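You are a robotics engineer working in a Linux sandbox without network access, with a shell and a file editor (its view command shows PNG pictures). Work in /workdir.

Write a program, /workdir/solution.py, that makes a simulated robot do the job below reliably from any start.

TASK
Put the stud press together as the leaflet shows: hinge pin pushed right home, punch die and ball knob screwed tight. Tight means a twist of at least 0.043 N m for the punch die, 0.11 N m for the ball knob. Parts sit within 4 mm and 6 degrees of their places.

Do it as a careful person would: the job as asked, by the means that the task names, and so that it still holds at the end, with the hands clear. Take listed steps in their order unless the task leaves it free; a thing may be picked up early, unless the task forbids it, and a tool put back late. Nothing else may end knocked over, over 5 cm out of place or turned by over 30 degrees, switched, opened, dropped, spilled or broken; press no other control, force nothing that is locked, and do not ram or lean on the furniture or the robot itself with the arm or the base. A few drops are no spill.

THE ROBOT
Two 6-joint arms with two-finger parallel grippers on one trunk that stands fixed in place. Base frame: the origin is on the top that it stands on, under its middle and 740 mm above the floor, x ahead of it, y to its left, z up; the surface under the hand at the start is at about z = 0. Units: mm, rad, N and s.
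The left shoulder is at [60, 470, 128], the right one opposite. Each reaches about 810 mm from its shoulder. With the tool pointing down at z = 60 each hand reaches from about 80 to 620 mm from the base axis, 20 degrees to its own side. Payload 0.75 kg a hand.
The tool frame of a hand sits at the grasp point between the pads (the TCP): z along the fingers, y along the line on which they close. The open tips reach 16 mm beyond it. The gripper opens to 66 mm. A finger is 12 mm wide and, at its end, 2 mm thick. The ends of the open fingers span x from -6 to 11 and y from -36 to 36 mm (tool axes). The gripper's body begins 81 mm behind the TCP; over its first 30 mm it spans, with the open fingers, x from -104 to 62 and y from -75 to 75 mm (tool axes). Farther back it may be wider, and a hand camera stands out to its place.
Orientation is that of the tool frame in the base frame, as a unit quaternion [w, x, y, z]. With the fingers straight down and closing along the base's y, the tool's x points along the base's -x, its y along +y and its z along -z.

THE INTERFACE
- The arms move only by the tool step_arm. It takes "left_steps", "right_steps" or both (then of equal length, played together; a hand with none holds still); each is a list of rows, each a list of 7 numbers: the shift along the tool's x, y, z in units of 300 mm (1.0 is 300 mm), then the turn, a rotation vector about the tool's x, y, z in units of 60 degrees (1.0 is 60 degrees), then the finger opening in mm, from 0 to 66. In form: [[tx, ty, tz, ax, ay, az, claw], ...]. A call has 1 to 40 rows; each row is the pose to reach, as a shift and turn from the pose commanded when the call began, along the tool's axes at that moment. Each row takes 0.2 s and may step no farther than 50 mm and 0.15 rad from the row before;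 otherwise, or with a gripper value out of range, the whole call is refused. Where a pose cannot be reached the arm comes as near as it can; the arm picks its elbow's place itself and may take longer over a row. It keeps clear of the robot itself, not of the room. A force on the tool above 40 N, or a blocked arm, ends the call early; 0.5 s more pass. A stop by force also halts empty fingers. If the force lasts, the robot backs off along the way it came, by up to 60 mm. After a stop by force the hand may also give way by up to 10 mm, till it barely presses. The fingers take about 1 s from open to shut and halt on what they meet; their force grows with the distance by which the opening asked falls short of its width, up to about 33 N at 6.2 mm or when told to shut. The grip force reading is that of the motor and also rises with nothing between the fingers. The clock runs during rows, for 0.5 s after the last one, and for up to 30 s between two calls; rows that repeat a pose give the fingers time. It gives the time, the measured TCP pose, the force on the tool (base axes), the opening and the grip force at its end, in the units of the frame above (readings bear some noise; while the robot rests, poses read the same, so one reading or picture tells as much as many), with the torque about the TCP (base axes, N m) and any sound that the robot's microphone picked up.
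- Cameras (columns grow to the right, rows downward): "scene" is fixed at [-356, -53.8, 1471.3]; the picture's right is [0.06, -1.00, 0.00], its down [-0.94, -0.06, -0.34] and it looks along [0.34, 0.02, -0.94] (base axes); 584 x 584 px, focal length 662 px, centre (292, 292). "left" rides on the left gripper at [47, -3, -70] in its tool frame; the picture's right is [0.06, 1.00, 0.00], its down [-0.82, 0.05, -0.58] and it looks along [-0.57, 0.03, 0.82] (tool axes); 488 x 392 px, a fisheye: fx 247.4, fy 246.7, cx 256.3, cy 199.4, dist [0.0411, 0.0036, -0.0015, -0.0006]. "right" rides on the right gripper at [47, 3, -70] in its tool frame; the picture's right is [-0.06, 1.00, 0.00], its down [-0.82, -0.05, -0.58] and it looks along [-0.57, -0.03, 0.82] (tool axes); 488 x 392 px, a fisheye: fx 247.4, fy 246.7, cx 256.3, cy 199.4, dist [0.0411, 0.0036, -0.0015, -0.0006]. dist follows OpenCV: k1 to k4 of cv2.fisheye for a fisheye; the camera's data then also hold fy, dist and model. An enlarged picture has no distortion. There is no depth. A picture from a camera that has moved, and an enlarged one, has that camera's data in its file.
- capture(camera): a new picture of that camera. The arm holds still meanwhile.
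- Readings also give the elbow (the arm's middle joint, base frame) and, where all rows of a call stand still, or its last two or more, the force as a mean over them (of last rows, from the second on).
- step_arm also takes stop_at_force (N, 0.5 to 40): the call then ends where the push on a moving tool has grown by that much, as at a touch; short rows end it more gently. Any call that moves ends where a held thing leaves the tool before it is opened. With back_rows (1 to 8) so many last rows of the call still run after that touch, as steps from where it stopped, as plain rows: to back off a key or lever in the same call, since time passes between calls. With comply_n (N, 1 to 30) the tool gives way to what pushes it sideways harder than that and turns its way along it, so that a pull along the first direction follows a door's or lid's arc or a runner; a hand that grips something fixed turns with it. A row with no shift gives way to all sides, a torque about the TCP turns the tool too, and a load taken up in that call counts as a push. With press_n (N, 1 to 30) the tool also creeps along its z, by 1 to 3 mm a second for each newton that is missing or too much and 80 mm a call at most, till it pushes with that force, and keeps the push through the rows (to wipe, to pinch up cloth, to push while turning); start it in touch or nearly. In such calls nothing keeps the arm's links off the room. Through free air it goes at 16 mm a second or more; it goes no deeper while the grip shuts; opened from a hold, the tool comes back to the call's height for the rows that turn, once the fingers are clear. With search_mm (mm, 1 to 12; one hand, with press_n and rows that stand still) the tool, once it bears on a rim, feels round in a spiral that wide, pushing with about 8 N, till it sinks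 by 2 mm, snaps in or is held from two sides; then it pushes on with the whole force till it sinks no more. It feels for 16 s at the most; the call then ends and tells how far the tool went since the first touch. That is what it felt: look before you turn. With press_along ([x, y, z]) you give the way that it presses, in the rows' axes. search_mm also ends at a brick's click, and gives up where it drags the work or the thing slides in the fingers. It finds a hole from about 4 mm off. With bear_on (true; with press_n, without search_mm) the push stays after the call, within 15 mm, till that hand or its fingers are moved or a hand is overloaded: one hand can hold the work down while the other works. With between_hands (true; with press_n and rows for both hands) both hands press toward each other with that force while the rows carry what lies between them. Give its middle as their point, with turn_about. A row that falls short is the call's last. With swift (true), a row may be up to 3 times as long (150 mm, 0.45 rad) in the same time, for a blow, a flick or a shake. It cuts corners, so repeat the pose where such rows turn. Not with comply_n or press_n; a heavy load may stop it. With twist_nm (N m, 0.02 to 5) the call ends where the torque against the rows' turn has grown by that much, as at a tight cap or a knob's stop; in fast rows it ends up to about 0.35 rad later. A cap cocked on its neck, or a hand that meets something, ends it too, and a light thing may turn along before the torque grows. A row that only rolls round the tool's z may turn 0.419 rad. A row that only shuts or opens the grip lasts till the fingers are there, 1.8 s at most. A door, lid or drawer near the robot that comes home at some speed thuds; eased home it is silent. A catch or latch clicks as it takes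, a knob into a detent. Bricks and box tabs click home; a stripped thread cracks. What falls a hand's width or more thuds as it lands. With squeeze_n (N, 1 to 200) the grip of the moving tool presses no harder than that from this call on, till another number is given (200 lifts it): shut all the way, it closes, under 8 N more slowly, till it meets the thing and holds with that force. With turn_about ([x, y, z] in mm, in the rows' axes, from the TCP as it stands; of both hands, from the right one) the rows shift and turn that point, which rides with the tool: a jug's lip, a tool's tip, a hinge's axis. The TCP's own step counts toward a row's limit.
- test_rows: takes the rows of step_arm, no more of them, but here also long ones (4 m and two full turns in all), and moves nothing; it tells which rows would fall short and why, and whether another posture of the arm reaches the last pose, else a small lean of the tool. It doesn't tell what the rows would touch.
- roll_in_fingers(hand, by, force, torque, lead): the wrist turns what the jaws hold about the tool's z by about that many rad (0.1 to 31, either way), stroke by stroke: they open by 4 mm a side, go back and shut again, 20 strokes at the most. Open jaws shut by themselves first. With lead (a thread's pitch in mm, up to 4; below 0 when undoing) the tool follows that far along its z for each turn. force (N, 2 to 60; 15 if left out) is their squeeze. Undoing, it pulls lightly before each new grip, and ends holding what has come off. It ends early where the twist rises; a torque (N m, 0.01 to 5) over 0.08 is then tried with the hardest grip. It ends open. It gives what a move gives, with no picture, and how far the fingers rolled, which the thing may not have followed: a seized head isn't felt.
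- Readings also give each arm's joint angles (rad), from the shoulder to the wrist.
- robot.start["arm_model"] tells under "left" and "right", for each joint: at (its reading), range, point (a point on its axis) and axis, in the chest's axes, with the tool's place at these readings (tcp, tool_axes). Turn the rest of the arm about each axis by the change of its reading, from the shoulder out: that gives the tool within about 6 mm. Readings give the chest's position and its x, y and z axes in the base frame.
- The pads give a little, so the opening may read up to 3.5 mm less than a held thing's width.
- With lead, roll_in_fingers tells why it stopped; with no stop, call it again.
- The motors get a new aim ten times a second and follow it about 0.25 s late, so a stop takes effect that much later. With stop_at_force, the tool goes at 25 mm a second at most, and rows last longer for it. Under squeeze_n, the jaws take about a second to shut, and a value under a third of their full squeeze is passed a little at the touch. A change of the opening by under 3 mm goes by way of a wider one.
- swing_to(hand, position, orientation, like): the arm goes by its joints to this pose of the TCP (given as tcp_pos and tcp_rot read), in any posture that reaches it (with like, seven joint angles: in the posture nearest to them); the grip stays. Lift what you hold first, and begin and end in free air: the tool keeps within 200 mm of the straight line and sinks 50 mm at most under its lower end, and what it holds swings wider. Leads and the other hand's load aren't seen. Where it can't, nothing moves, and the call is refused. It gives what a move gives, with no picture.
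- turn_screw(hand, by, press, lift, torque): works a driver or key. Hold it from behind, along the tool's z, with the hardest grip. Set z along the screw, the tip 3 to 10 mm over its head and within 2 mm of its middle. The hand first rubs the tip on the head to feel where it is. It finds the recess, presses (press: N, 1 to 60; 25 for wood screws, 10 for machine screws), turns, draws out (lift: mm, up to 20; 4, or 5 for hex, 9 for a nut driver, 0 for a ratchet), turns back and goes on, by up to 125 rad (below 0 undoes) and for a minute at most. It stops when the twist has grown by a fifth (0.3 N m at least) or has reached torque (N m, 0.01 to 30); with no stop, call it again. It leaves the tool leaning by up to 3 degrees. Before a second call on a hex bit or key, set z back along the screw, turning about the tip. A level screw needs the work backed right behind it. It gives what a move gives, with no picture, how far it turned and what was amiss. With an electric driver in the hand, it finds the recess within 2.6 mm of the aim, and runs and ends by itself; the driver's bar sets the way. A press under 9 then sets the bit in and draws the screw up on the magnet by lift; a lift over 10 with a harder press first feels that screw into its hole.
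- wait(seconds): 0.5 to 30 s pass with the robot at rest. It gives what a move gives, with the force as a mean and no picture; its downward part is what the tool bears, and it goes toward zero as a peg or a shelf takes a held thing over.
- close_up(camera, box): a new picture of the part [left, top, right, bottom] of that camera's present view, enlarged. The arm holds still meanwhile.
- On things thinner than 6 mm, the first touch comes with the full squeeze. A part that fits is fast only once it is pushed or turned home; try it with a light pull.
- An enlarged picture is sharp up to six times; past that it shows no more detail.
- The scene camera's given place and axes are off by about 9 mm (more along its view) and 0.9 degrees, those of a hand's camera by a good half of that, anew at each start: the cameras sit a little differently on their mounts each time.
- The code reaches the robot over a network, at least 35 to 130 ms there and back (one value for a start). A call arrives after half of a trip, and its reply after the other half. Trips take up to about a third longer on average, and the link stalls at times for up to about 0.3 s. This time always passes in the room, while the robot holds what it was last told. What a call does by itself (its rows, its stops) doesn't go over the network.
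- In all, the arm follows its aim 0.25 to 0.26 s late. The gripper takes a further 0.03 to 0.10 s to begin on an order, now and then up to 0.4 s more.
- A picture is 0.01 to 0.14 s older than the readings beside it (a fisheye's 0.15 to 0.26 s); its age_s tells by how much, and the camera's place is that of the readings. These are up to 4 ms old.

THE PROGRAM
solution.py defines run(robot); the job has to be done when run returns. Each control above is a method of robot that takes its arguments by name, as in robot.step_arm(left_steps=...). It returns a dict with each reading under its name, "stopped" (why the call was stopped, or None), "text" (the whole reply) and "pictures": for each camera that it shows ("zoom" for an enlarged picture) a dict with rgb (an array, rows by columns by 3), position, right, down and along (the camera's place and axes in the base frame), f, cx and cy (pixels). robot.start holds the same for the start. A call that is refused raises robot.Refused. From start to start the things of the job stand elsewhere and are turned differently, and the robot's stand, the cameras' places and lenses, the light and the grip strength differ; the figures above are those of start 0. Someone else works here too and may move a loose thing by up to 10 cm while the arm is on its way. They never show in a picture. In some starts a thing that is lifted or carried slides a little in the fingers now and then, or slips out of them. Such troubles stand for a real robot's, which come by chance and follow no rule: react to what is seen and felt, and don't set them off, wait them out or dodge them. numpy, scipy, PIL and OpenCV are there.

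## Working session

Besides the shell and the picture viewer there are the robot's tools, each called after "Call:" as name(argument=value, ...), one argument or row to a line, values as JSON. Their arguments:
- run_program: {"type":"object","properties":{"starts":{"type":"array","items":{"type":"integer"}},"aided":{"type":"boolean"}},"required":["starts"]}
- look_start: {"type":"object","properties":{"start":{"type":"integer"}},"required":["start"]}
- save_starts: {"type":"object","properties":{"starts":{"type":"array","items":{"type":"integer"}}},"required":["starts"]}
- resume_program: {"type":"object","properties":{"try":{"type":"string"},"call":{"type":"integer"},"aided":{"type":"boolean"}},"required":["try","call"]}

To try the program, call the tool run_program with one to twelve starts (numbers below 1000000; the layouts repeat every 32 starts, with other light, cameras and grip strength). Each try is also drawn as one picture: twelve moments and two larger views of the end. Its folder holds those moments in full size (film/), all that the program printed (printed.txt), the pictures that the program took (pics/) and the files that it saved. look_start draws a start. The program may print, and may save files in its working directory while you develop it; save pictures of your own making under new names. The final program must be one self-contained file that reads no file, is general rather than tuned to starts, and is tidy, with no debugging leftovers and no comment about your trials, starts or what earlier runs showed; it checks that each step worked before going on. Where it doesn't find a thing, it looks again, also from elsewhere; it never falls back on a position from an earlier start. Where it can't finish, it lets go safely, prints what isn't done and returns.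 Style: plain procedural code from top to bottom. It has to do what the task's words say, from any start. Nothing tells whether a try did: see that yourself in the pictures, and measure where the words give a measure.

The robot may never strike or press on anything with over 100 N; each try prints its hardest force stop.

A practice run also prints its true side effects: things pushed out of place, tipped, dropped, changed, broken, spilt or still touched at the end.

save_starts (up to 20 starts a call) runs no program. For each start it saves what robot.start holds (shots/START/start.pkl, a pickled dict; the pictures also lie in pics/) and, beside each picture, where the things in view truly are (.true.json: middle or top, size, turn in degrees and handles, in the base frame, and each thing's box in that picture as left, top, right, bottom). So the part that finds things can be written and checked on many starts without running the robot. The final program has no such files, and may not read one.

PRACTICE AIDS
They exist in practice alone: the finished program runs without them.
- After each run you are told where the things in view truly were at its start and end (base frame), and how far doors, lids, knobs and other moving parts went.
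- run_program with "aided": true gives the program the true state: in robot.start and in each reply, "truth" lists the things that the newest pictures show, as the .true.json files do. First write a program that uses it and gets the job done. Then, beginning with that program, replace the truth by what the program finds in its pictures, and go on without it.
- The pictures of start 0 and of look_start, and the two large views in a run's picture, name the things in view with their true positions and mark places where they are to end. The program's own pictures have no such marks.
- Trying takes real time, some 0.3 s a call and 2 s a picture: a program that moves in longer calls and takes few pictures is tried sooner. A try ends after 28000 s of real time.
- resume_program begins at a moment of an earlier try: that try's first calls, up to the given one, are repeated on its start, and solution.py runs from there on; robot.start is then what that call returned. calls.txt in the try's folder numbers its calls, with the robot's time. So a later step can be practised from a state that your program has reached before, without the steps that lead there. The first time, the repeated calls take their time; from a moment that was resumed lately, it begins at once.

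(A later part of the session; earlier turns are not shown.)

Call:
run_program(
  starts=[11,0,3,5,14,33,34,36,38,42,44,47],
  aided=true,
)

```text
start 11: the program ran to its end; ended at 1932 s after 869 calls; force stops 0; side effects: none; picture: runs/050_start11/film.png
truly, at the start (base frame, mm): stud press frame middle [241.0, 51.0, 105.0], turned -91.0 degrees; cup die middle [133.0, 306.0, 46.0], turned -93.0 degrees; return spring middle [130.0, 236.0, 61.0], turned -93.0 degrees; ram middle [317.0, 182.0, 48.0], turned -154.0 degrees; press lever middle [193.0, -161.0, 23.0], turned -67.0 degrees; hinge pin middle [258.0, 236.0, 14.0], turned -68.0 degrees; punch die middle [99.0, 293.0, 21.0], turned -150.0 degrees; ball knob middle [-13.0, -106.0, 16.0], turned 143.0 degrees; die tray middle [147.0, 270.0, 29.0], turned -93.0 degrees; stud press leaflet middle [460.0, 75.0, 133.0], turned -91.0 degrees
truly, at the end (base frame, mm): stud press frame middle [190.0, 13.0, 105.0], turned 40.0 degrees; cup die middle [212.0, -14.0, 35.0], turned 95.0 degrees; return spring middle [212.0, -13.0, 165.0], turned -19.0 degrees; ram middle [212.0, -14.0, 140.0], turned 75.0 degrees; press lever middle [237.0, -47.0, 229.0], turned 38.0 degrees; hinge pin middle [182.0, 31.0, 199.0], turned 130.0 degrees; punch die middle [212.0, -14.0, 85.0], turned 77.0 degrees; ball knob middle [303.0, -131.0, 265.0], turned 75.0 degrees; die tray middle [144.0, 271.0, 29.0], turned -92.0 degrees; lever tray middle [195.0, -182.0, 9.0], turned -87.0 degrees; stud press leaflet middle [460.0, 75.0, 133.0], turned -91.0 degrees
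Setback: the leaflet was not found
Setback: the punch does not sit right
Setback: the punch does not sit right
The stud press is put together.

start 0: the program ran to its end; ended at 1468 s after 630 calls; force stops 0; side effects: none; picture: runs/050_start0/film.png
truly, at the start (base frame, mm): stud press frame middle [172.0, 24.0, 105.0], turned -98.0 degrees; cup die middle [100.0, 295.0, 46.0], turned -90.0 degrees; return spring middle [100.0, 225.0, 61.0], turned -90.0 degrees; ram middle [-11.0, 99.0, 48.0], turned 8.0 degrees; press lever middle [138.0, -178.0, 23.0], turned -77.0 degrees; hinge pin middle [160.0, 144.0, 7.0], turned 156.0 degrees; punch die middle [44.0, 302.0, 21.0], turned -42.0 degrees; ball knob middle [-62.0, -168.0, 15.0], turned 93.0 degrees; die tray middle [115.0, 260.0, 29.0], turned -90.0 degrees; stud press leaflet middle [403.0, 102.0, 133.0], turned -90.0 degrees
truly, at the end (base frame, mm): stud press frame middle [198.0, 26.0, 105.0], turned 40.0 degrees; cup die middle [221.0, -1.0, 35.0], turned -74.0 degrees; return spring middle [221.0, -1.0, 165.0], turned 12.0 degrees; ram middle [220.0, -1.0, 140.0], turned 2.0 degrees; press lever middle [247.0, -33.0, 229.0], turned 40.0 degrees; hinge pin middle [191.0, 43.0, 199.0], turned -50.0 degrees; punch die middle [220.0, -1.0, 85.0], turned 23.0 degrees; ball knob middle [316.0, -115.0, 265.0], turned 38.0 degrees; die tray middle [115.0, 260.0, 29.0], turned -90.0 degrees; stud press leaflet middle [403.0, 102.0, 133.0], turned -90.0 degrees; lever tray middle [127.0, -170.0, 9.0], turned -95.0 degrees
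Setback: the knob's hole points aside
Setback: the knob's hole points aside
The stud press is put together.

start 3: the program ran to its end; ended at 1435 s after 661 calls; force stops 0; side effects: none; picture: runs/050_start3/film.png
truly, at the start (base frame, mm): stud press frame middle [227.0, -16.0, 105.0], turned -93.0 degrees; cup die middle [144.0, 261.0, 46.0], turned -93.0 degrees; return spring middle [141.0, 191.0, 61.0], turned -93.0 degrees; ram middle [89.0, 139.0, 48.0], turned -67.0 degrees; press lever middle [190.0, -204.0, 23.0], turned -67.0 degrees; hinge pin middle [255.0, 87.0, 7.0], turned 120.0 degrees; punch die middle [98.0, 192.0, 21.0], turned 105.0 degrees; ball knob middle [-17.0, -257.0, 16.0], turned 74.0 degrees; stud press leaflet middle [451.0, -32.0, 133.0], turned -89.0 degrees; die tray middle [157.0, 225.0, 29.0], turned -93.0 degrees; lever tray middle [179.0, -198.0, 9.0], turned -85.0 degrees
truly, at the end (base frame, mm): stud press frame middle [205.0, 17.0, 105.0], turned 40.0 degrees; cup die middle [227.0, -10.0, 35.0], turned -94.0 degrees; return spring middle [227.0, -11.0, 165.0], turned -44.0 degrees; ram middle [227.0, -10.0, 140.0], turned -10.0 degrees; press lever middle [255.0, -41.0, 229.0], turned 40.0 degrees; hinge pin middle [198.0, 34.0, 199.0], turned 129.0 degrees; punch die middle [227.0, -10.0, 85.0], turned -1.0 degrees; ball knob middle [324.0, -123.0, 265.0], turned 142.0 degrees; die tray middle [157.0, 226.0, 29.0], turned -93.0 degrees; lever tray middle [179.0, -198.0, 9.0], turned -85.0 degrees; stud press leaflet middle [451.0, -32.0, 133.0], turned -89.0 degrees
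The stud press is put together.

start 5: the program ran to its end; ended at 1618 s after 767 calls; force stops 0; side effects: none; picture: runs/050_start5/film.png
truly, at the start (base frame, mm): stud press frame middle [204.0, 35.0, 105.0], turned -103.0 degrees; cup die middle [141.0, 316.0, 46.0], turned -87.0 degrees; return spring middle [145.0, 246.0, 61.0], turned -87.0 degrees; ram middle [248.0, 331.0, 54.0], turned 147.0 degrees; press lever middle [195.0, -181.0, 23.0], turned -76.0 degrees; hinge pin middle [243.0, 206.0, 14.0], turned 171.0 degrees; punch die middle [100.0, 306.0, 21.0], turned -19.0 degrees; ball knob middle [11.0, -128.0, 16.0], turned 28.0 degrees; die tray middle [158.0, 282.0, 29.0], turned -87.0 degrees; stud press leaflet middle [462.0, 78.0, 133.0], turned -88.0 degrees
truly, at the end (base frame, mm): stud press frame middle [188.0, 27.0, 105.0], turned 39.0 degrees; cup die middle [210.0, 0.0, 35.0], turned 97.0 degrees; return spring middle [210.0, 0.0, 165.0], turned -100.0 degrees; ram middle [210.0, 0.0, 140.0], turned -169.0 degrees; press lever middle [236.0, -33.0, 229.0], turned 39.0 degrees; hinge pin middle [181.0, 44.0, 199.0], turned 129.0 degrees; punch die middle [210.0, 0.0, 85.0], turned -174.0 degrees; ball knob middle [304.0, -116.0, 265.0], turned 130.0 degrees; die tray middle [155.0, 283.0, 29.0], turned -87.0 degrees; lever tray middle [185.0, -173.0, 9.0], turned -93.0 degrees; stud press leaflet middle [462.0, 78.0, 133.0], turned -88.0 degrees
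Setback: the pin slipped out of the left hand
The stud press is put together.

start 14: the program ran to its end; ended at 1311 s after 632 calls; force stops 0; side effects: none; picture: runs/050_start14/film.png
truly, at the start (base frame, mm): stud press frame middle [189.0, 40.0, 105.0], turned 96.0 degrees; cup die middle [150.0, 245.0, 46.0], turned -90.0 degrees; return spring middle [150.0, 175.0, 61.0], turned -90.0 degrees; ram middle [165.0, 378.0, 48.0], turned 92.0 degrees; press lever middle [199.0, -276.0, 23.0], turned -74.0 degrees; hinge pin middle [159.0, 118.0, 11.0], turned 123.0 degrees; punch die middle [13.0, 180.0, 15.0], turned -64.0 degrees; ball knob middle [86.0, -83.0, 16.0], turned 160.0 degrees; stud press leaflet middle [458.0, 26.0, 133.0], turned -90.0 degrees; die tray middle [165.0, 210.0, 29.0], turned -90.0 degrees; lever tray middle [188.0, -269.0, 9.0], turned -91.0 degrees
truly, at the end (base frame, mm): stud press frame middle [187.0, 10.0, 105.0], turned 41.0 degrees; cup die middle [210.0, -17.0, 35.0], turned 77.0 degrees; return spring middle [210.0, -17.0, 165.0], turned 4.0 degrees; ram middle [210.0, -17.0, 140.0], turned -56.0 degrees; press lever middle [237.0, -49.0, 229.0], turned 40.0 degrees; hinge pin middle [180.0, 26.0, 199.0], turned -49.0 degrees; punch die middle [210.0, -17.0, 85.0], turned 114.0 degrees; ball knob middle [306.0, -131.0, 265.0], turned -132.0 degrees; lever tray middle [188.0, -269.0, 9.0], turned -91.0 degrees; die tray middle [165.0, 210.0, 29.0], turned -90.0 degrees; stud press leaflet middle [458.0, 26.0, 133.0], turned -90.0 degrees
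Setback: the fingers missed the pin
The stud press is put together.

start 33: the program ran to its end; ended at 1481 s after 680 calls; force stops 0; side effects: none; picture: runs/050_start33/film.png
truly, at the start (base frame, mm): stud press frame middle [184.0, -27.0, 105.0], turned -87.0 degrees; cup die middle [180.0, 288.0, 46.0], turned -85.0 degrees; return spring middle [187.0, 219.0, 61.0], turned -85.0 degrees; ram middle [39.0, 261.0, 48.0], turned 15.0 degrees; press lever middle [194.0, -217.0, 23.0], turned -72.0 degrees; hinge pin middle [194.0, 58.0, 7.0], turned -98.0 degrees; punch die middle [103.0, 302.0, 21.0], turned -75.0 degrees; ball knob middle [-14.0, -104.0, 16.0], turned 12.0 degrees; stud press leaflet middle [462.0, 24.0, 133.0], turned -89.0 degrees; die tray middle [198.0, 255.0, 29.0], turned -85.0 degrees; lever tray middle [183.0, -211.0, 9.0], turned -90.0 degrees
truly, at the end (base frame, mm): stud press frame middle [198.0, 4.0, 105.0], turned 41.0 degrees; cup die middle [220.0, -22.0, 35.0], turned 98.0 degrees; return spring middle [221.0, -23.0, 165.0], turned 111.0 degrees; ram middle [220.0, -22.0, 140.0], turned 129.0 degrees; press lever middle [248.0, -54.0, 229.0], turned 41.0 degrees; hinge pin middle [190.0, 21.0, 199.0], turned 131.0 degrees; punch die middle [220.0, -22.0, 85.0], turned 64.0 degrees; ball knob middle [319.0, -134.0, 265.0], turned -25.0 degrees; die tray middle [195.0, 255.0, 29.0], turned -84.0 degrees; lever tray middle [183.0, -211.0, 9.0], turned -90.0 degrees; stud press leaflet middle [462.0, 24.0, 133.0], turned -89.0 degrees
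Setback: the punch cannot be made out in the fingers
The stud press is put together.

start 34: the program ran to its end; ended at 1502 s after 665 calls; force stops 0; side effects: none; picture: runs/050_start34/film.png
truly, at the start (base frame, mm): stud press frame middle [240.0, 11.0, 105.0], turned 162.0 degrees; cup die middle [150.0, 245.0, 46.0], turned -90.0 degrees; return spring middle [150.0, 175.0, 61.0], turned -90.0 degrees; ram middle [27.0, 89.0, 48.0], turned 13.0 degrees; press lever middle [176.0, -212.0, 23.0], turned -72.0 degrees; hinge pin middle [300.0, 152.0, 7.0], turned 8.0 degrees; punch die middle [92.0, 27.0, 15.0], turned 168.0 degrees; ball knob middle [-6.0, -203.0, 16.0], turned -150.0 degrees; stud press leaflet middle [438.0, 10.0, 133.0], turned -88.0 degrees; die tray middle [165.0, 210.0, 29.0], turned -90.0 degrees; lever tray middle [165.0, -205.0, 9.0], turned -90.0 degrees
truly, at the end (base frame, mm): stud press frame middle [199.0, 19.0, 105.0], turned 37.0 degrees; cup die middle [219.0, -9.0, 35.0], turned 120.0 degrees; return spring middle [219.0, -9.0, 165.0], turned -50.0 degrees; ram middle [219.0, -9.0, 140.0], turned 69.0 degrees; press lever middle [245.0, -42.0, 229.0], turned 37.0 degrees; hinge pin middle [192.0, 36.0, 199.0], turned 127.0 degrees; punch die middle [219.0, -9.0, 85.0], turned 168.0 degrees; ball knob middle [309.0, -128.0, 265.0], turned -131.0 degrees; die tray middle [162.0, 214.0, 29.0], turned -90.0 degrees; lever tray middle [165.0, -205.0, 9.0], turned -90.0 degrees
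The stud press is put together.

start 36: the program ran to its end; ended at 1702 s after 908 calls; force stops 0; side effects: none; picture: runs/050_start36/film.png
truly, at the start (base frame, mm): stud press frame middle [178.0, -10.0, 105.0], turned 110.0 degrees; cup die middle [150.0, 245.0, 46.0], turned -90.0 degrees; return spring middle [150.0, 175.0, 61.0], turned -90.0 degrees; ram middle [-3.0, 139.0, 48.0], turned 59.0 degrees; press lever middle [200.0, -251.0, 23.0], turned -70.0 degrees; hinge pin middle [197.0, 91.0, 7.0], turned -116.0 degrees; punch die middle [152.0, 321.0, 15.0], turned 99.0 degrees; ball knob middle [23.0, -80.0, 16.0], turned -112.0 degrees; die tray middle [165.0, 210.0, 29.0], turned -90.0 degrees; stud press leaflet middle [461.0, 14.0, 133.0], turned -92.0 degrees; lever tray middle [188.0, -245.0, 9.0], turned -87.0 degrees
truly, at the end (base frame, mm): stud press frame middle [166.0, -18.0, 105.0], turned 45.0 degrees; cup die middle [190.0, -43.0, 35.0], turned 103.0 degrees; return spring middle [191.0, -44.0, 165.0], turned -153.0 degrees; ram middle [190.0, -43.0, 140.0], turned 96.0 degrees; press lever middle [220.0, -72.0, 229.0], turned 45.0 degrees; hinge pin middle [157.0, -2.0, 199.0], turned 135.0 degrees; punch die middle [190.0, -43.0, 85.0], turned 126.0 degrees; ball knob middle [296.0, -147.0, 265.0], turned -11.0 degrees; lever tray middle [188.0, -245.0, 9.0], turned -87.0 degrees; die tray middle [163.0, 211.0, 29.0], turned -90.0 degrees; stud press leaflet middle [461.0, 14.0, 133.0], turned -92.0 degrees
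Setback: the lever does not go between the cheeks
Setback: the knob could not be laid ready
Setback: the knob could not be laid ready
The stud press is put together.

start 38: the program ran to its end; ended at 1574 s after 782 calls; force stops 0; side effects: none; picture: runs/050_start38/film.png
truly, at the start (base frame, mm): stud press frame middle [209.0, -1.0, 105.0], turned 92.0 degrees; cup die middle [149.0, 267.0, 46.0], turned -94.0 degrees; return spring middle [144.0, 197.0, 61.0], turned -94.0 degrees; ram middle [142.0, 141.0, 48.0], turned 79.0 degrees; press lever middle [194.0, -239.0, 23.0], turned -78.0 degrees; hinge pin middle [188.0, 162.0, 13.0], turned -86.0 degrees; punch die middle [75.0, 109.0, 15.0], turned -179.0 degrees; ball knob middle [-13.0, -94.0, 16.0], turned 119.0 degrees; stud press leaflet middle [461.0, -12.0, 133.0], turned -89.0 degrees; die tray middle [161.0, 231.0, 29.0], turned -94.0 degrees; lever tray middle [184.0, -231.0, 9.0], turned -95.0 degrees
truly, at the end (base frame, mm): stud press frame middle [198.0, -9.0, 105.0], turned 42.0 degrees; cup die middle [221.0, -35.0, 35.0], turned 94.0 degrees; return spring middle [221.0, -35.0, 165.0], turned -54.0 degrees; ram middle [221.0, -35.0, 140.0], turned 176.0 degrees; press lever middle [249.0, -66.0, 229.0], turned 42.0 degrees; hinge pin middle [190.0, 8.0, 199.0], turned 133.0 degrees; punch die middle [221.0, -35.0, 85.0], turned 151.0 degrees; ball knob middle [320.0, -146.0, 265.0], turned 4.0 degrees; die tray middle [160.0, 233.0, 29.0], turned -93.0 degrees; lever tray middle [184.0, -231.0, 9.0], turned -95.0 degrees; stud press leaflet middle [461.0, -12.0, 133.0], turned -89.0 degrees
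Setback: the ram sticks
Setback: the ram sticks
The stud press is put together.

start 42: the program ran to its end; ended at 1221 s after 542 calls; force stops 0; side effects: none; picture: runs/050_start42/film.png
truly, at the start (base frame, mm): stud press frame middle [180.0, 8.0, 105.0], turned -156.0 degrees; cup die middle [150.0, 245.0, 46.0], turned -90.0 degrees; return spring middle [150.0, 175.0, 61.0], turned -90.0 degrees; ram middle [43.0, 155.0, 48.0], turned 154.0 degrees; press lever middle [194.0, -249.0, 23.0], turned -67.0 degrees; hinge pin middle [318.0, 197.0, 7.0], turned 129.0 degrees; punch die middle [53.0, 305.0, 15.0], turned 31.0 degrees; ball knob middle [-10.0, -86.0, 16.0], turned 72.0 degrees; stud press leaflet middle [447.0, 7.0, 133.0], turned -89.0 degrees; die tray middle [165.0, 210.0, 29.0], turned -90.0 degrees; lever tray middle [183.0, -244.0, 9.0], turned -84.0 degrees
truly, at the end (base frame, mm): stud press frame middle [192.0, -3.0, 105.0], turned 43.0 degrees; cup die middle [216.0, -28.0, 35.0], turned 93.0 degrees; return spring middle [217.0, -28.0, 165.0], turned 92.0 degrees; ram middle [216.0, -28.0, 140.0], turned 131.0 degrees; press lever middle [244.0, -59.0, 229.0], turned 43.0 degrees; hinge pin middle [186.0, 16.0, 199.0], turned 133.0 degrees; punch die middle [216.0, -28.0, 85.0], turned -143.0 degrees; ball knob middle [316.0, -138.0, 265.0], turned -45.0 degrees; lever tray middle [183.0, -244.0, 9.0], turned -84.0 degrees; die tray middle [163.0, 211.0, 29.0], turned -90.0 degrees; stud press leaflet middle [449.0, 7.0, 133.0], turned -90.0 degrees
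The stud press is put together.

start 44: the program ran to its end; ended at 1332 s after 589 calls; force stops 0; side effects: none; picture: runs/050_start44/film.png
truly, at the start (base frame, mm): stud press frame middle [230.0, 49.0, 105.0], turned 88.0 degrees; cup die middle [159.0, 269.0, 46.0], turned -92.0 degrees; return spring middle [156.0, 199.0, 61.0], turned -92.0 degrees; ram middle [2.0, 270.0, 48.0], turned -70.0 degrees; press lever middle [191.0, -204.0, 23.0], turned -67.0 degrees; hinge pin middle [202.0, 157.0, 16.0], turned -75.0 degrees; punch die middle [7.0, 183.0, 15.0], turned 9.0 degrees; ball knob middle [-15.0, -192.0, 16.0], turned 115.0 degrees; stud press leaflet middle [460.0, 14.0, 133.0], turned -89.0 degrees; die tray middle [172.0, 233.0, 29.0], turned -92.0 degrees; lever tray middle [179.0, -198.0, 9.0], turned -85.0 degrees
truly, at the end (base frame, mm): stud press frame middle [183.0, 20.0, 105.0], turned 40.0 degrees; cup die middle [205.0, -7.0, 35.0], turned 76.0 degrees; return spring middle [204.0, -7.0, 165.0], turned 8.0 degrees; ram middle [205.0, -7.0, 140.0], turned 149.0 degrees; press lever middle [232.0, -39.0, 229.0], turned 40.0 degrees; hinge pin middle [175.0, 37.0, 199.0], turned 130.0 degrees; punch die middle [205.0, -6.0, 85.0], turned -162.0 degrees; ball knob middle [301.0, -121.0, 265.0], turned -166.0 degrees; die tray middle [172.0, 233.0, 29.0], turned -92.0 degrees; lever tray middle [179.0, -198.0, 9.0], turned -85.0 degrees
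The stud press is put together.

start 47: the program ran to its end; ended at 1295 s after 563 calls; force stops 0; side effects: none; picture: runs/050_start47/film.png
truly, at the start (base frame, mm): stud press frame middle [218.0, 15.0, 105.0], turned -15.0 degrees; cup die middle [150.0, 245.0, 46.0], turned -90.0 degrees; return spring middle [150.0, 175.0, 61.0], turned -90.0 degrees; ram middle [216.0, 298.0, 48.0], turned -73.0 degrees; press lever middle [165.0, -240.0, 23.0], turned -70.0 degrees; hinge pin middle [284.0, 225.0, 13.0], turned 97.0 degrees; punch die middle [105.0, 178.0, 21.0], turned 31.0 degrees; ball knob middle [90.0, -19.0, 16.0], turned -90.0 degrees; stud press leaflet middle [447.0, -96.0, 133.0], turned -94.0 degrees; die tray middle [165.0, 210.0, 29.0], turned -90.0 degrees; lever tray middle [153.0, -234.0, 9.0], turned -88.0 degrees
truly, at the end (base frame, mm): stud press frame middle [197.0, 3.0, 105.0], turned 38.0 degrees; cup die middle [219.0, -24.0, 35.0], turned 90.0 degrees; return spring middle [219.0, -24.0, 165.0], turned 93.0 degrees; ram middle [219.0, -24.0, 140.0], turned -168.0 degrees; press lever middle [245.0, -58.0, 229.0], turned 38.0 degrees; hinge pin middle [191.0, 21.0, 199.0], turned 128.0 degrees; punch die middle [219.0, -24.0, 85.0], turned -98.0 degrees; ball knob middle [310.0, -142.0, 265.0], turned 131.0 degrees; die tray middle [162.0, 211.0, 29.0], turned -90.0 degrees; lever tray middle [153.0, -234.0, 9.0], turned -88.0 degrees; stud press leaflet middle [447.0, -96.0, 133.0], turned -94.0 degrees
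The stud press is put together.
```

```bash
cd /workdir && cp -r src src_050 && python3 dev/stat.py 050; for s in 11 0 3 5 14 33 34 36 38 42 44 47; do echo "== $s"; grep -A7 " END " runs/050_start$s/log.txt | grep -o "[a-z]* TRUE.*" | sed 's/TRUE \[[^]]*\] in frame//' | tr '\n' ';' | sed 's/ yaw [-0-9.]* / /g'; echo; grep "SETBACK" runs/050_start$s/log.txt | cut -c1-200; done
```

```text
0 S S [seen 165] Rpi D T T T [fram 191] cu1 [cup 64] [spri 52] ra1 ra1 [ram 67] Rpu [punc 255] sl1 pi1 w w [leve 153] P [pin 42] Rkn h29. !! h31. !! h6.7 kn2 [knob 415] P
3 S S [seen 178] Rpi D T T T [fram 195] cu2 [cup 55] [spri 50] ra4 ra1 [ram 102] Rpu [punc 271] sl1 pi9 w w w [leve 195] [pin 19] h0.6 kn2 [knob 281] P
5 S S [seen 258] D T T T [fram 147] cu1 [cup 62] [spri 57] ra4 ra1 [ram 101] Rpu [punc 259] Rpi sl1 !! S sl2 pi3 w w [leve 370] P [pin 35] h2.0 kn3 [knob 271] P
11 !! S S [seen 259] D T T [fram 125] cu1 [cup 61] [spri 52] ra3 ra3 [ram 83] Rpu o o o o !! !! [punc 662] S Rpi sl1 pi1 w w [leve 246] P [pin 48] h0.3 kn3 [knob 278] P
14 S S [seen 179] D T [fram 79] cu1 [cup 58] [spri 54] ra1 ra5 [ram 100] Rpu [punc 250] Rpi !! Rpi sl1 pi1 w w [leve 240] [pin 13] h0.3 kn4 [knob 282] P
33 S S [seen 177] Rpi D T T T [fram 202] cu2 [cup 72] [spri 60] ra1 ra1 [ram 71] Rpu !! [punc 339] sl2 pi3 w w [leve 161] P [pin 33] h0.2 kn2 [knob 280] P
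34 S S [seen 196] D D T T D [fram 186] cu1 [cup 72] [spri 58] ra1 ra1 [ram 74] Rpu [punc 284] sl1 pi6 w w [leve 190] P [pin 36] h0.5 kn5 [knob 307] P
36 S S [seen 158] T [fram 55] cu2 [cup 63] [spri 59] ra2 ra1 [ram 82] Rpu [punc 252] !! sl3 pi1 w w o w o w o w w [leve 371] [pin 17] Rkn Rkn Rkn Rkn !! Rkn Rkn Rkn Rkn !! h0.4 kn3 [knob 551] P
38 S S [seen 167] T [fram 55] cu3 [cup 77] [spri 55] ra2 ra1 !! ra2 ra1 !! ra9 ra1 [ram 358] Rpu [punc 243] Rpi sl1 pi5 w w [leve 199] P [pin 35] Rkn h0.0 kn2 [knob 319] P
42 S S [seen 170] T T [fram 70] cu1 [cup 64] [spri 67] ra1 ra1 [ram 67] Rpu [punc 246] sl1 pi1 w w [leve 140] P [pin 48] Rkn h0.1 kn3 [knob 319] P
44 S S [seen 203] D T [fram 78] cu1 [cup 72] [spri 64] ra2 ra1 [ram 87] Rpu [punc 291] sl1 pi1 w w w [leve 165] [pin 16] h0.2 kn3 [knob 273] P
47 S S [seen 166] D T [fram 84] cu1 [cup 56] [spri 57] ra1 ra1 [ram 74] Rpu [punc 262] sl1 pi1 w w [leve 132] P [pin 34] Rkn h0.1 kn3 [knob 333] P
== 11
cup  [-0.2, -0.5, 35.0] tilt 0;spring  [-0.9, 0.1, 165.0] tilt 0;ram  [-0.2, -0.5, 140.0] tilt 1;punch  [-0.2, -0.5, 85.0] tilt 1;lever  [41.2, -2.6, 229.0] tilt 61;pin  [-53.9, 5.4, 199.0] tilt 90;knob  [147.9, -6.0, 265.0] tilt 61;
[48 130s] !!! SETBACK the leaflet was not found whole>look_round>look_round>find_leaflet>_sb
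[410 831s]  !!! SETBACK the punch does not sit right whole>fit_punch>confirm>_sb
[493 1021s]  !!! SETBACK the punch does not sit right whole>fit_punch>confirm>_sb
== 0
cup  [0.5, 0.3, 35.0] tilt 0;spring  [0.5, 0.3, 165.0] tilt 0;ram  [-0.2, -0.5, 140.0] tilt 0;punch  [-0.2, -0.5, 85.0] tilt 0;lever  [41.7, -0.4, 229.0] tilt 61;pin  [-52.5, 5.6, 199.0] tilt 90;knob  [148.9, -0.2, 265.0] tilt 61;
[455 1063s]  !!! SETBACK the knob's hole points aside whole>fit_knob>_sb
[481 1125s]  !!! SETBACK the knob's hole points aside whole>fit_knob>_sb
== 3
cup  [-0.2, -0.5, 35.0] tilt 0;spring  [0.6, -1.1, 165.0] tilt 0;ram  [-0.2, -0.5, 140.0] tilt 0;punch  [-0.2, -0.5, 85.0] tilt 0;lever  [41.6, 1.0, 229.0] tilt 61;pin  [-52.5, 5.6, 199.0] tilt 90;knob  [148.7, 1.2, 265.0] tilt 61;
== 5
cup  [-0.2, 0.1, 35.0] tilt 0;spring  [-0.2, 0.1, 165.0] tilt 0;ram  [-0.2, 0.1, 140.0] tilt 0;punch  [-0.2, 0.1, 85.0] tilt 0;lever  [41.8, -0.5, 229.0] tilt 61;pin  [-52.6, 5.3, 199.0] tilt 90;knob  [149.1, 0.2, 265.0] tilt 61;
[480 1026s]  !!! SETBACK the pin slipped out of the left hand whole>fit_lever>watch_lever>go_and_see>go_to_best>drive>send>_sb
== 14
cup  [0.5, -0.4, 35.0] tilt 0;spring  [0.5, -0.4, 165.0] tilt 0;ram  [0.5, -0.4, 140.0] tilt 0;punch  [0.5, -0.4, 85.0] tilt 0;lever  [42.3, -1.0, 229.0] tilt 61;pin  [-51.7, 5.2, 199.0] tilt 90;knob  [149.5, -2.7, 265.0] tilt 61;
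[366 760s]    !!! SETBACK the fingers missed the pin whole>fit_lever>stage>restage>take>_sb
== 33
cup  [-0.9, -0.5, 35.0] tilt 0;spring  [0.5, -0.4, 165.0] tilt 0;ram  [-0.9, -0.5, 140.0] tilt 0;punch  [-0.9, -0.5, 85.0] tilt 0;lever  [41.6, -0.3, 229.0] tilt 61;pin  [-53.1, 5.1, 199.0] tilt 90;knob  [148.5, 0.8, 265.0] tilt 61;
[307 656s]  !!! SETBACK the punch cannot be made out in the fingers whole>fit_punch>line_up>gauge>_sb
== 34
cup  [-0.6, -0.9, 35.0] tilt 0;spring  [-0.6, -0.9, 165.0] tilt 0;ram  [-0.6, -0.9, 140.0] tilt 0;punch  [-0.6, -0.9, 85.0] tilt 0;lever  [41.4, 0.0, 229.0] tilt 61;pin  [-52.8, 4.6, 199.0] tilt 90;knob  [148.6, -0.6, 265.0] tilt 61;
== 36
cup  [-0.4, -0.7, 35.0] tilt 0;spring  [1.1, -0.7, 165.0] tilt 0;ram  [-0.4, -0.7, 140.0] tilt 0;punch  [-0.4, -0.7, 85.0] tilt 0;lever  [41.4, 0.0, 229.0] tilt 61;pin  [-52.7, 4.9, 199.0] tilt 90;knob  [148.1, 0.7, 265.0] tilt 61;
[444 812s]   !!! SETBACK the lever does not go between the cheeks whole>fit_lever>slot_lever>_sb
[661 1214s]  !!! SETBACK the knob could not be laid ready whole>fit_knob>fetch>stage>_sb
[754 1352s]  !!! SETBACK the knob could not be laid ready whole>fit_knob>fetch>stage>_sb
== 38
cup  [-0.3, -0.3, 35.0] tilt 0;spring  [-0.3, -0.3, 165.0] tilt 0;ram  [-0.3, -0.3, 140.0] tilt 0;punch  [-0.3, -0.3, 85.0] tilt 0;lever  [41.5, -0.2, 229.0] tilt 61;pin  [-53.0, 5.4, 199.0] tilt 90;knob  [148.4, -1.0, 265.0] tilt 61;
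[197 423s]  !!! SETBACK the ram sticks whole>fit_ram>feed>_sb
[249 518s]  !!! SETBACK the ram sticks whole>fit_ram>feed>_sb
== 42
cup  [-0.3, 0.5, 35.0] tilt 0;spring  [0.3, 1.2, 165.0] tilt 0;ram  [-0.3, 0.5, 140.0] tilt 0;punch  [-0.3, 0.5, 85.0] tilt 0;lever  [41.4, -0.2, 229.0] tilt 61;pin  [-53.0, 8.6, 199.0] tilt 90;knob  [148.3, -1.4, 265.0] tilt 61;
== 44
cup  [-0.2, -0.5, 35.0] tilt 0;spring  [-0.8, -1.3, 165.0] tilt 0;ram  [-0.2, -0.5, 140.0] tilt 0;punch  [-0.9, 0.1, 85.0] tilt 0;lever  [41.7, -0.4, 229.0] tilt 61;pin  [-53.2, 4.8, 199.0] tilt 90;knob  [148.9, -0.2, 265.0] tilt 61;
== 47
cup  [-0.2, 0.7, 35.0] tilt 0;spring  [-0.2, 0.7, 165.0] tilt 0;ram  [-0.2, 0.7, 140.0] tilt 0;punch  [-0.2, 0.7, 85.0] tilt 0;lever  [42.6, 0.3, 229.0] tilt 61;pin  [-52.9, 6.4, 199.0] tilt 90;knob  [148.8, -0.2, 265.0] tilt 61;
```

```bash
cd /workdir && for s in 42 47 11; do echo "=== $s"; awk '/>> fit_knob/{f=1} f' runs/050_start$s/log.txt | grep -v "roll \|   > \|fit frame\|anchors_for\|fit lever\|fit knob\|hover\|gauge" | cut -c1-230 | tail -n 22; done
```

```text
=== 42
[446 991s]  thread_in knob aside 1.3 gap 6.6 tilt 0.2 lag [-2.7  0.9 -2. ] fingers 29.0
[446 991s]  swing from [147.4, -9.9, 265.2] TRUE [312.0, -150.0, 269.0] in frame [155.1, -13.2, 269.0] yaw -46.0 tilt 61 tcp [156.6, -11.3, 270.1]
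[448 994s]  swung TRUE [320.0, -143.0, 269.0] in frame [155.4, -2.5, 269.0] yaw -44.0 tilt 61 tcp [157.3, -0.8, 270.0]
[448 994s]  >> screw_home right 24 0.14 1.0 56
[523 1179s]  >> locate knob
[528 1191s]   inspect ['knob', True, [[318.5, -134.0, 265.6], 'z', [0.59, -0.65, 0.48], 'aside 0.1 gap 1.8 tilt 0.0', 'TRUE [316.0, -138.0, 265.0] in frame [148.3, -1.4, 265.0] yaw -45.0 tilt 61']]
[528 1191s] CHECKPOINT knob call 528 real 1791 cpu 75
[528 1191s] >> locate pin
[533 1203s]       fit pin [531, 533] 0.54 moved [1.2, -1.2, -0.8, -0.1, 0.5, -0.1]
[533 1203s]  inspect ['pin', True, [[186.0, 16.9, 197.3], 'z', [0.73, 0.68, -0.01], 'aside 1.8 gap 0.1 tilt 0.4', 'TRUE [186.0, 16.0, 199.0] in frame [-53.0, 8.6, 199.0] yaw 133.0 tilt 90']]
[533 1203s] >> fit_pin
[533 1203s] >> straighten_lever
[538 1213s]  inspect ['lever', True, [[245.4, -55.4, 227.8], 'z', [-0.73, -0.68, -0.0], 'aside 0.9 gap 1.4 tilt 0.2', 'TRUE [244.0, -59.0, 229.0] in frame [41.4, -0.2, 229.0] yaw 43.0 tilt 61']]
[538 1213s] >> clear_hands
[541 1221s] END ['cup', 'spring', 'ram', 'punch', 'lever', 'knob', 'pin'] real 1823 cpu 77
[542 1221s]     cup TRUE [216.0, -28.0, 35.0] in frame [-0.3, 0.5, 35.0] yaw 93.0 tilt 0
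[542 1221s]     spring TRUE [217.0, -28.0, 165.0] in frame [0.3, 1.2, 165.0] yaw 92.0 tilt 0
[542 1221s]     ram TRUE [216.0, -28.0, 140.0] in frame [-0.3, 0.5, 140.0] yaw 131.0 tilt 0
[542 1221s]     punch TRUE [216.0, -28.0, 85.0] in frame [-0.3, 0.5, 85.0] yaw -143.0 tilt 0
[542 1221s]     lever TRUE [244.0, -59.0, 229.0] in frame [41.4, -0.2, 229.0] yaw 43.0 tilt 61
[542 1221s]     pin TRUE [186.0, 16.0, 199.0] in frame [-53.0, 8.6, 199.0] yaw 133.0 tilt 90
[542 1221s]     knob TRUE [316.0, -138.0, 265.0] in frame [148.3, -1.4, 265.0] yaw -45.0 tilt 61
=== 47
[530 1218s]       fit pin [527, 530] 0.77 moved [2.5, -0.4, -0.6, 0.9, -0.9, 1.7]
[530 1218s]  inspect ['pin', True, [[186.4, 21.8, 198.4], 'z', [0.77, 0.64, 0.02], 'aside 2.0 gap 1.7 tilt 2.1', 'TRUE [192.0, 21.0, 199.0] in frame [-52.3, 7.1, 199.0] yaw 128.0 tilt 90']]
[530 1218s] >> fit_pin
[535 1237s]  >> locate pin
[539 1246s]        fit pin [537, 539] 0.75 moved [0.8, -0.5, 0.8, -0.5, 0.7, 0.3]
[539 1246s]   inspect ['pin', True, [[185.1, 21.2, 198.7], 'z', [0.78, 0.62, -0.01], 'aside 1.2 gap 0.3 tilt 0.9', 'TRUE [190.0, 20.0, 199.0] in frame [-52.7, 5.0, 199.0] yaw 128.0 tilt 90']]
[539 1246s] >> straighten_lever
[544 1260s]  inspect ['lever', True, [[240.3, -55.2, 227.1], 'z', [-0.77, -0.64, 0.0], 'aside 0.8 gap 1.1 tilt 1.5', 'TRUE [246.0, -57.0, 229.0] in frame [42.4, 1.7, 229.0] yaw 39.0 tilt 61']]
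[544 1260s]  >> reach_for_knob right
[550 1270s]  swing from [148.1, 4.6, 264.2] TRUE [313.0, -140.0, 265.0] in frame [149.1, 3.4, 265.0] yaw 132.0 tilt 61 tcp [150.5, 4.1, 265.6]
[552 1272s]  swung TRUE [310.0, -142.0, 265.0] in frame [148.8, -0.2, 265.0] yaw 131.0 tilt 61 tcp [150.2, 0.6, 266.2]
[552 1272s]  >> let_go right
[559 1286s]  inspect ['lever', True, [[238.9, -56.4, 227.2], 'z', [-0.79, -0.62, -0.0], 'aside 0.7 gap 1.4 tilt 0.5', 'TRUE [245.0, -58.0, 229.0] in frame [42.6, 0.3, 229.0] yaw 38.0 tilt 61']]
[559 1286s] >> clear_hands
[562 1294s] END ['cup', 'spring', 'ram', 'punch', 'lever', 'knob', 'pin'] real 1957 cpu 88
[563 1294s]     cup TRUE [219.0, -24.0, 35.0] in frame [-0.2, 0.7, 35.0] yaw 90.0 tilt 0
[563 1294s]     spring TRUE [219.0, -24.0, 165.0] in frame [-0.2, 0.7, 165.0] yaw 93.0 tilt 0
[563 1294s]     ram TRUE [219.0, -24.0, 140.0] in frame [-0.2, 0.7, 140.0] yaw -168.0 tilt 0
[563 1294s]     punch TRUE [219.0, -24.0, 85.0] in frame [-0.2, 0.7, 85.0] yaw -98.0 tilt 0
[563 1294s]     lever TRUE [245.0, -58.0, 229.0] in frame [42.6, 0.3, 229.0] yaw 38.0 tilt 61
[563 1294s]     pin TRUE [191.0, 21.0, 199.0] in frame [-52.9, 6.4, 199.0] yaw 128.0 tilt 90
[563 1294s]     knob TRUE [310.0, -142.0, 265.0] in frame [148.8, -0.2, 265.0] yaw 131.0 tilt 61
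=== 11
[830 1845s]   inspect ['pin', True, [[183.4, 32.4, 198.2], 'z', [0.76, 0.65, 0.01], 'aside 1.5 gap 0.1 tilt 1.2', 'TRUE [182.0, 30.0, 199.0] in frame [-53.2, 4.8, 199.0] yaw 130.0 tilt 90']]
[830 1845s] >> straighten_lever
[836 1865s]  inspect ['lever', True, [[241.3, -41.8, 228.4], 'z', [-0.75, -0.66, 0.0], 'aside 1.0 gap 2.1 tilt 1.9', 'TRUE [240.0, -45.0, 229.0] in frame [41.6, 1.0, 229.0] yaw 41.0 tilt 61']]
[836 1865s]  >> reach_for_knob right
[842 1880s]  swing from [148.0, 6.2, 265.9] TRUE [311.0, -124.0, 266.0] in frame [147.7, 4.6, 266.0] yaw 77.0 tilt 61 tcp [153.1, 8.0, 264.1]
[844 1882s]  swung TRUE [307.0, -128.0, 265.0] in frame [148.2, -1.0, 265.0] yaw 76.0 tilt 61 tcp [153.3, 2.6, 263.7]
[844 1882s]  >> let_go right
[851 1896s]  inspect ['lever', True, [[239.9, -41.1, 225.1], 'z', [-0.76, -0.65, 0.01], 'aside 1.5 gap 1.9 tilt 2.4', 'TRUE [239.0, -46.0, 229.0] in frame [41.7, -0.4, 229.0] yaw 40.0 tilt 61']]
[851 1896s]  >> reach_for_knob right
[856 1909s]  swing from [147.9, 4.0, 259.0] TRUE [307.0, -128.0, 265.0] in frame [148.2, -1.0, 265.0] yaw 76.0 tilt 61 tcp [149.2, 2.0, 262.2]
[858 1910s]  swung TRUE [303.0, -131.0, 265.0] in frame [147.9, -6.0, 265.0] yaw 75.0 tilt 61 tcp [149.0, -1.9, 262.4]
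[858 1910s]  >> let_go right
[865 1926s]  inspect ['lever', True, [[237.9, -43.2, 226.9], 'z', [-0.78, -0.63, -0.01], 'aside 0.7 gap 0.8 tilt 1.0', 'TRUE [237.0, -47.0, 229.0] in frame [41.2, -2.6, 229.0] yaw 38.0 tilt 61']]
[865 1926s] >> clear_hands
[868 1932s] END ['cup', 'spring', 'ram', 'punch', 'lever', 'knob', 'pin'] real 3020 cpu 143
[869 1932s]     cup TRUE [212.0, -14.0, 35.0] in frame [-0.2, -0.5, 35.0] yaw 95.0 tilt 0
[869 1932s]     spring TRUE [212.0, -13.0, 165.0] in frame [-0.9, 0.1, 165.0] yaw -19.0 tilt 0
[869 1932s]     ram TRUE [212.0, -14.0, 140.0] in frame [-0.2, -0.5, 140.0] yaw 75.0 tilt 1
[869 1932s]     punch TRUE [212.0, -14.0, 85.0] in frame [-0.2, -0.5, 85.0] yaw 77.0 tilt 1
[869 1932s]     lever TRUE [237.0, -47.0, 229.0] in frame [41.2, -2.6, 229.0] yaw 38.0 tilt 61
[869 1932s]     pin TRUE [182.0, 31.0, 199.0] in frame [-53.9, 5.4, 199.0] yaw 130.0 tilt 90
[869 1932s]     knob TRUE [303.0, -131.0, 265.0] in frame [147.9, -6.0, 265.0] yaw 75.0 tilt 61
```

```bash
cd /workdir && cat dev/mont.py; grep -n "pin" runs/050_start42/log.txt | grep "inspect\|fit pin" | cut -c1-220 | tail; ls runs/050_start42/fits | tail -22; grep -n "fit frame\|fit lever" runs/050_start11/log.txt | tail -12 | cut -c1-200;  grep -n "fit frame\|fit pin" runs/050_start42/log.txt | tail -8 | cut -c1-200
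```

```text
#!/usr/bin/env python3
"""mont.py out cols [scale] files... : contact sheet with file names"""
import sys,os
from PIL import Image, ImageDraw
out=sys.argv[1]; cols=int(sys.argv[2]); sc=float(sys.argv[3]); fs=sys.argv[4:]
ims=[Image.open(f).convert('RGB') for f in fs]
ims=[i.resize((int(i.width*sc),int(i.height*sc)),Image.LANCZOS) for i in ims]
w=max(i.width for i in ims); h=max(i.height for i in ims)
W=Image.new('RGB',(cols*w,((len(ims)+cols-1)//cols)*h))
for k,(i,f) in enumerate(zip(ims,fs)):
    ImageDraw.Draw(i).text((3,3),os.path.basename(f)[:-4],fill=(255,255,0)); W.paste(i,((k%cols)*w,(k//cols)*h))
W.save(out)
209:[314 712s]        fit pin [312, 314] 0.75 moved [0.4, 0.2, 0.4, 1.5, 1.5, 0.1]
226:[337 758s]        fit pin [337] 0.8 moved [0.4, 0.1, -0.3, 0.0, -0.0, -0.2]
236:[354 783s]        fit pin [354] 0.85 moved [-0.6, 0.3, -0.1, 1.4, -1.4, 0.6]
255:[377 845s]       fit pin [374, 377] 0.76 moved [3.4, 1.4, 0.4, -0.4, 0.5, 1.9]
256:[377 845s]       fit pin [374, 377] 0.76 moved [-1.1, -2.6, 0.4, -0.4, 0.4, 1.8]
257:[377 845s]  inspect ['pin', True, [[187.5, 20.2, 198.4], 'z', [0.71, 0.7, -0.01], 'aside 1.3 gap 3.4 tilt 2.0', 'TRUE [186.0, 16.0, 198.0] in frame [-52.3, 7.9, 198.0] yaw 134.0 tilt 92']]
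263:[387 872s]        fit pin [385, 387] 0.76 moved [1.2, -1.2, -0.0, 0.5, -1.0, 1.8]
264:[387 872s]   inspect ['pin', True, [[185.4, 17.6, 198.8], 'z', [0.71, 0.7, 0.02], 'aside 1.7 gap 0.1 tilt 2.2', 'TRUE [184.0, 14.0, 199.0] in frame [-52.2, 5.1, 199.0] yaw 133.0 tilt 90']]
358:[533 1203s]       fit pin [531, 533] 0.54 moved [1.2, -1.2, -0.8, -0.1, 0.5, -0.1]
359:[533 1203s]  inspect ['pin', True, [[186.0, 16.9, 197.3], 'z', [0.73, 0.68, -0.01], 'aside 1.8 gap 0.1 tilt 0.4', 'TRUE [186.0, 16.0, 199.0] in frame [-53.0, 8.6, 199.0] yaw 133.0 tilt 90']]
0434_knob.jpg
0434_lever.jpg
0437_knob.jpg
0437_lever.jpg
0439_knob.jpg
0439_lever.jpg
0444_knob.jpg
0444_lever.jpg
0446_knob.jpg
0446_lever.jpg
0526_knob.jpg
0526_lever.jpg
0528_knob.jpg
0528_lever.jpg
0531_frame.jpg
0531_pin.jpg
0533_frame.jpg
0533_pin.jpg
0536_frame.jpg
0536_lever.jpg
0538_frame.jpg
0538_lever.jpg
488:[822 1826s]       fit frame [822] 0.74 moved [1.5, 1.1, 1.0, -0.2, 0.1, 0.2]
494:[830 1845s]        fit frame [828] 0.74 moved [0.0, 2.0, 1.4, 0.0, -0.0, 0.2]
495:[830 1845s]        fit frame [830] 0.59 moved [0.2, 0.8, 1.4, 0.2, -0.1, 0.1]
500:[836 1865s]       fit frame [833] 0.7 moved [-1.0, -0.7, 0.4, -0.0, 0.1, 0.1]
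501:[836 1865s]       fit frame [836] 0.8 moved [1.1, -0.3, -2.0, -0.0, -0.0, 0.1]
503:[836 1865s]       fit lever [833, 836] 0.85 moved [0.1, -1.0, 2.0, 0.1, 0.3, 1.9]
510:[851 1896s]       fit frame [849] 0.77 moved [0.1, -2.0, 0.4, -0.0, 0.1, 0.1]
511:[851 1896s]       fit frame [851] 0.74 moved [0.6, -0.4, 0.4, 0.1, 0.1, 0.0]
513:[851 1896s]       fit lever [849, 851] 0.89 moved [-0.7, 1.3, 1.9, 1.3, 1.8, 0.9]
520:[865 1926s]       fit frame [863] 0.76 moved [0.1, -1.6, 0.5, -0.0, 0.1, 0.1]
521:[865 1926s]       fit frame [865] 0.79 moved [-0.0, -1.0, -0.2, 0.0, -0.0, 0.2]
523:[865 1926s]       fit lever [863, 865] 0.77 moved [0.3, 0.7, 0.8, 0.6, -0.1, -0.8]
260:[387 872s]        fit frame [385] 0.78 moved [0.1, 2.3, 1.4, 0.1, -0.0, 0.3]
261:[387 872s]        fit frame [387] 0.74 moved [0.8, 0.5, -0.9, 0.0, 0.0, 0.2]
263:[387 872s]        fit pin [385, 387] 0.76 moved [1.2, -1.2, -0.0, 0.5, -1.0, 1.8]
355:[533 1203s]       fit frame [531] 0.87 moved [0.3, 1.0, 1.0, 0.0, -0.1, 0.1]
356:[533 1203s]       fit frame [533] 0.56 moved [1.3, 2.0, 0.7, -0.1, -0.0, 0.1]
358:[533 1203s]       fit pin [531, 533] 0.54 moved [1.2, -1.2, -0.8, -0.1, 0.5, -0.1]
362:[538 1213s]       fit frame [536] 0.72 moved [1.1, -0.6, -0.2, 0.0, 0.1, 0.1]
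363:[538 1213s]       fit frame [538] 0.8 moved [1.3, 0.2, 0.7, 0.2, 0.0, 0.1]
```

```bash
cd /workdir && python3 dev/mont.py /tmp/m.png 3 1 runs/050_start42/fits/053{1,3}_pin.jpg runs/050_start42/fits/0533_frame.jpg runs/050_start11/fits/08{49,51}_lever.jpg runs/050_start11/fits/0849_frame.jpg runs/050_start11/fits/086{3,5}_lever.jpg runs/050_start11/fits/0865_frame.jpg; python3 -c "
from PIL import Image; print(Image.open('/tmp/m.png').size)"
```

```text
(1464, 1464)
```

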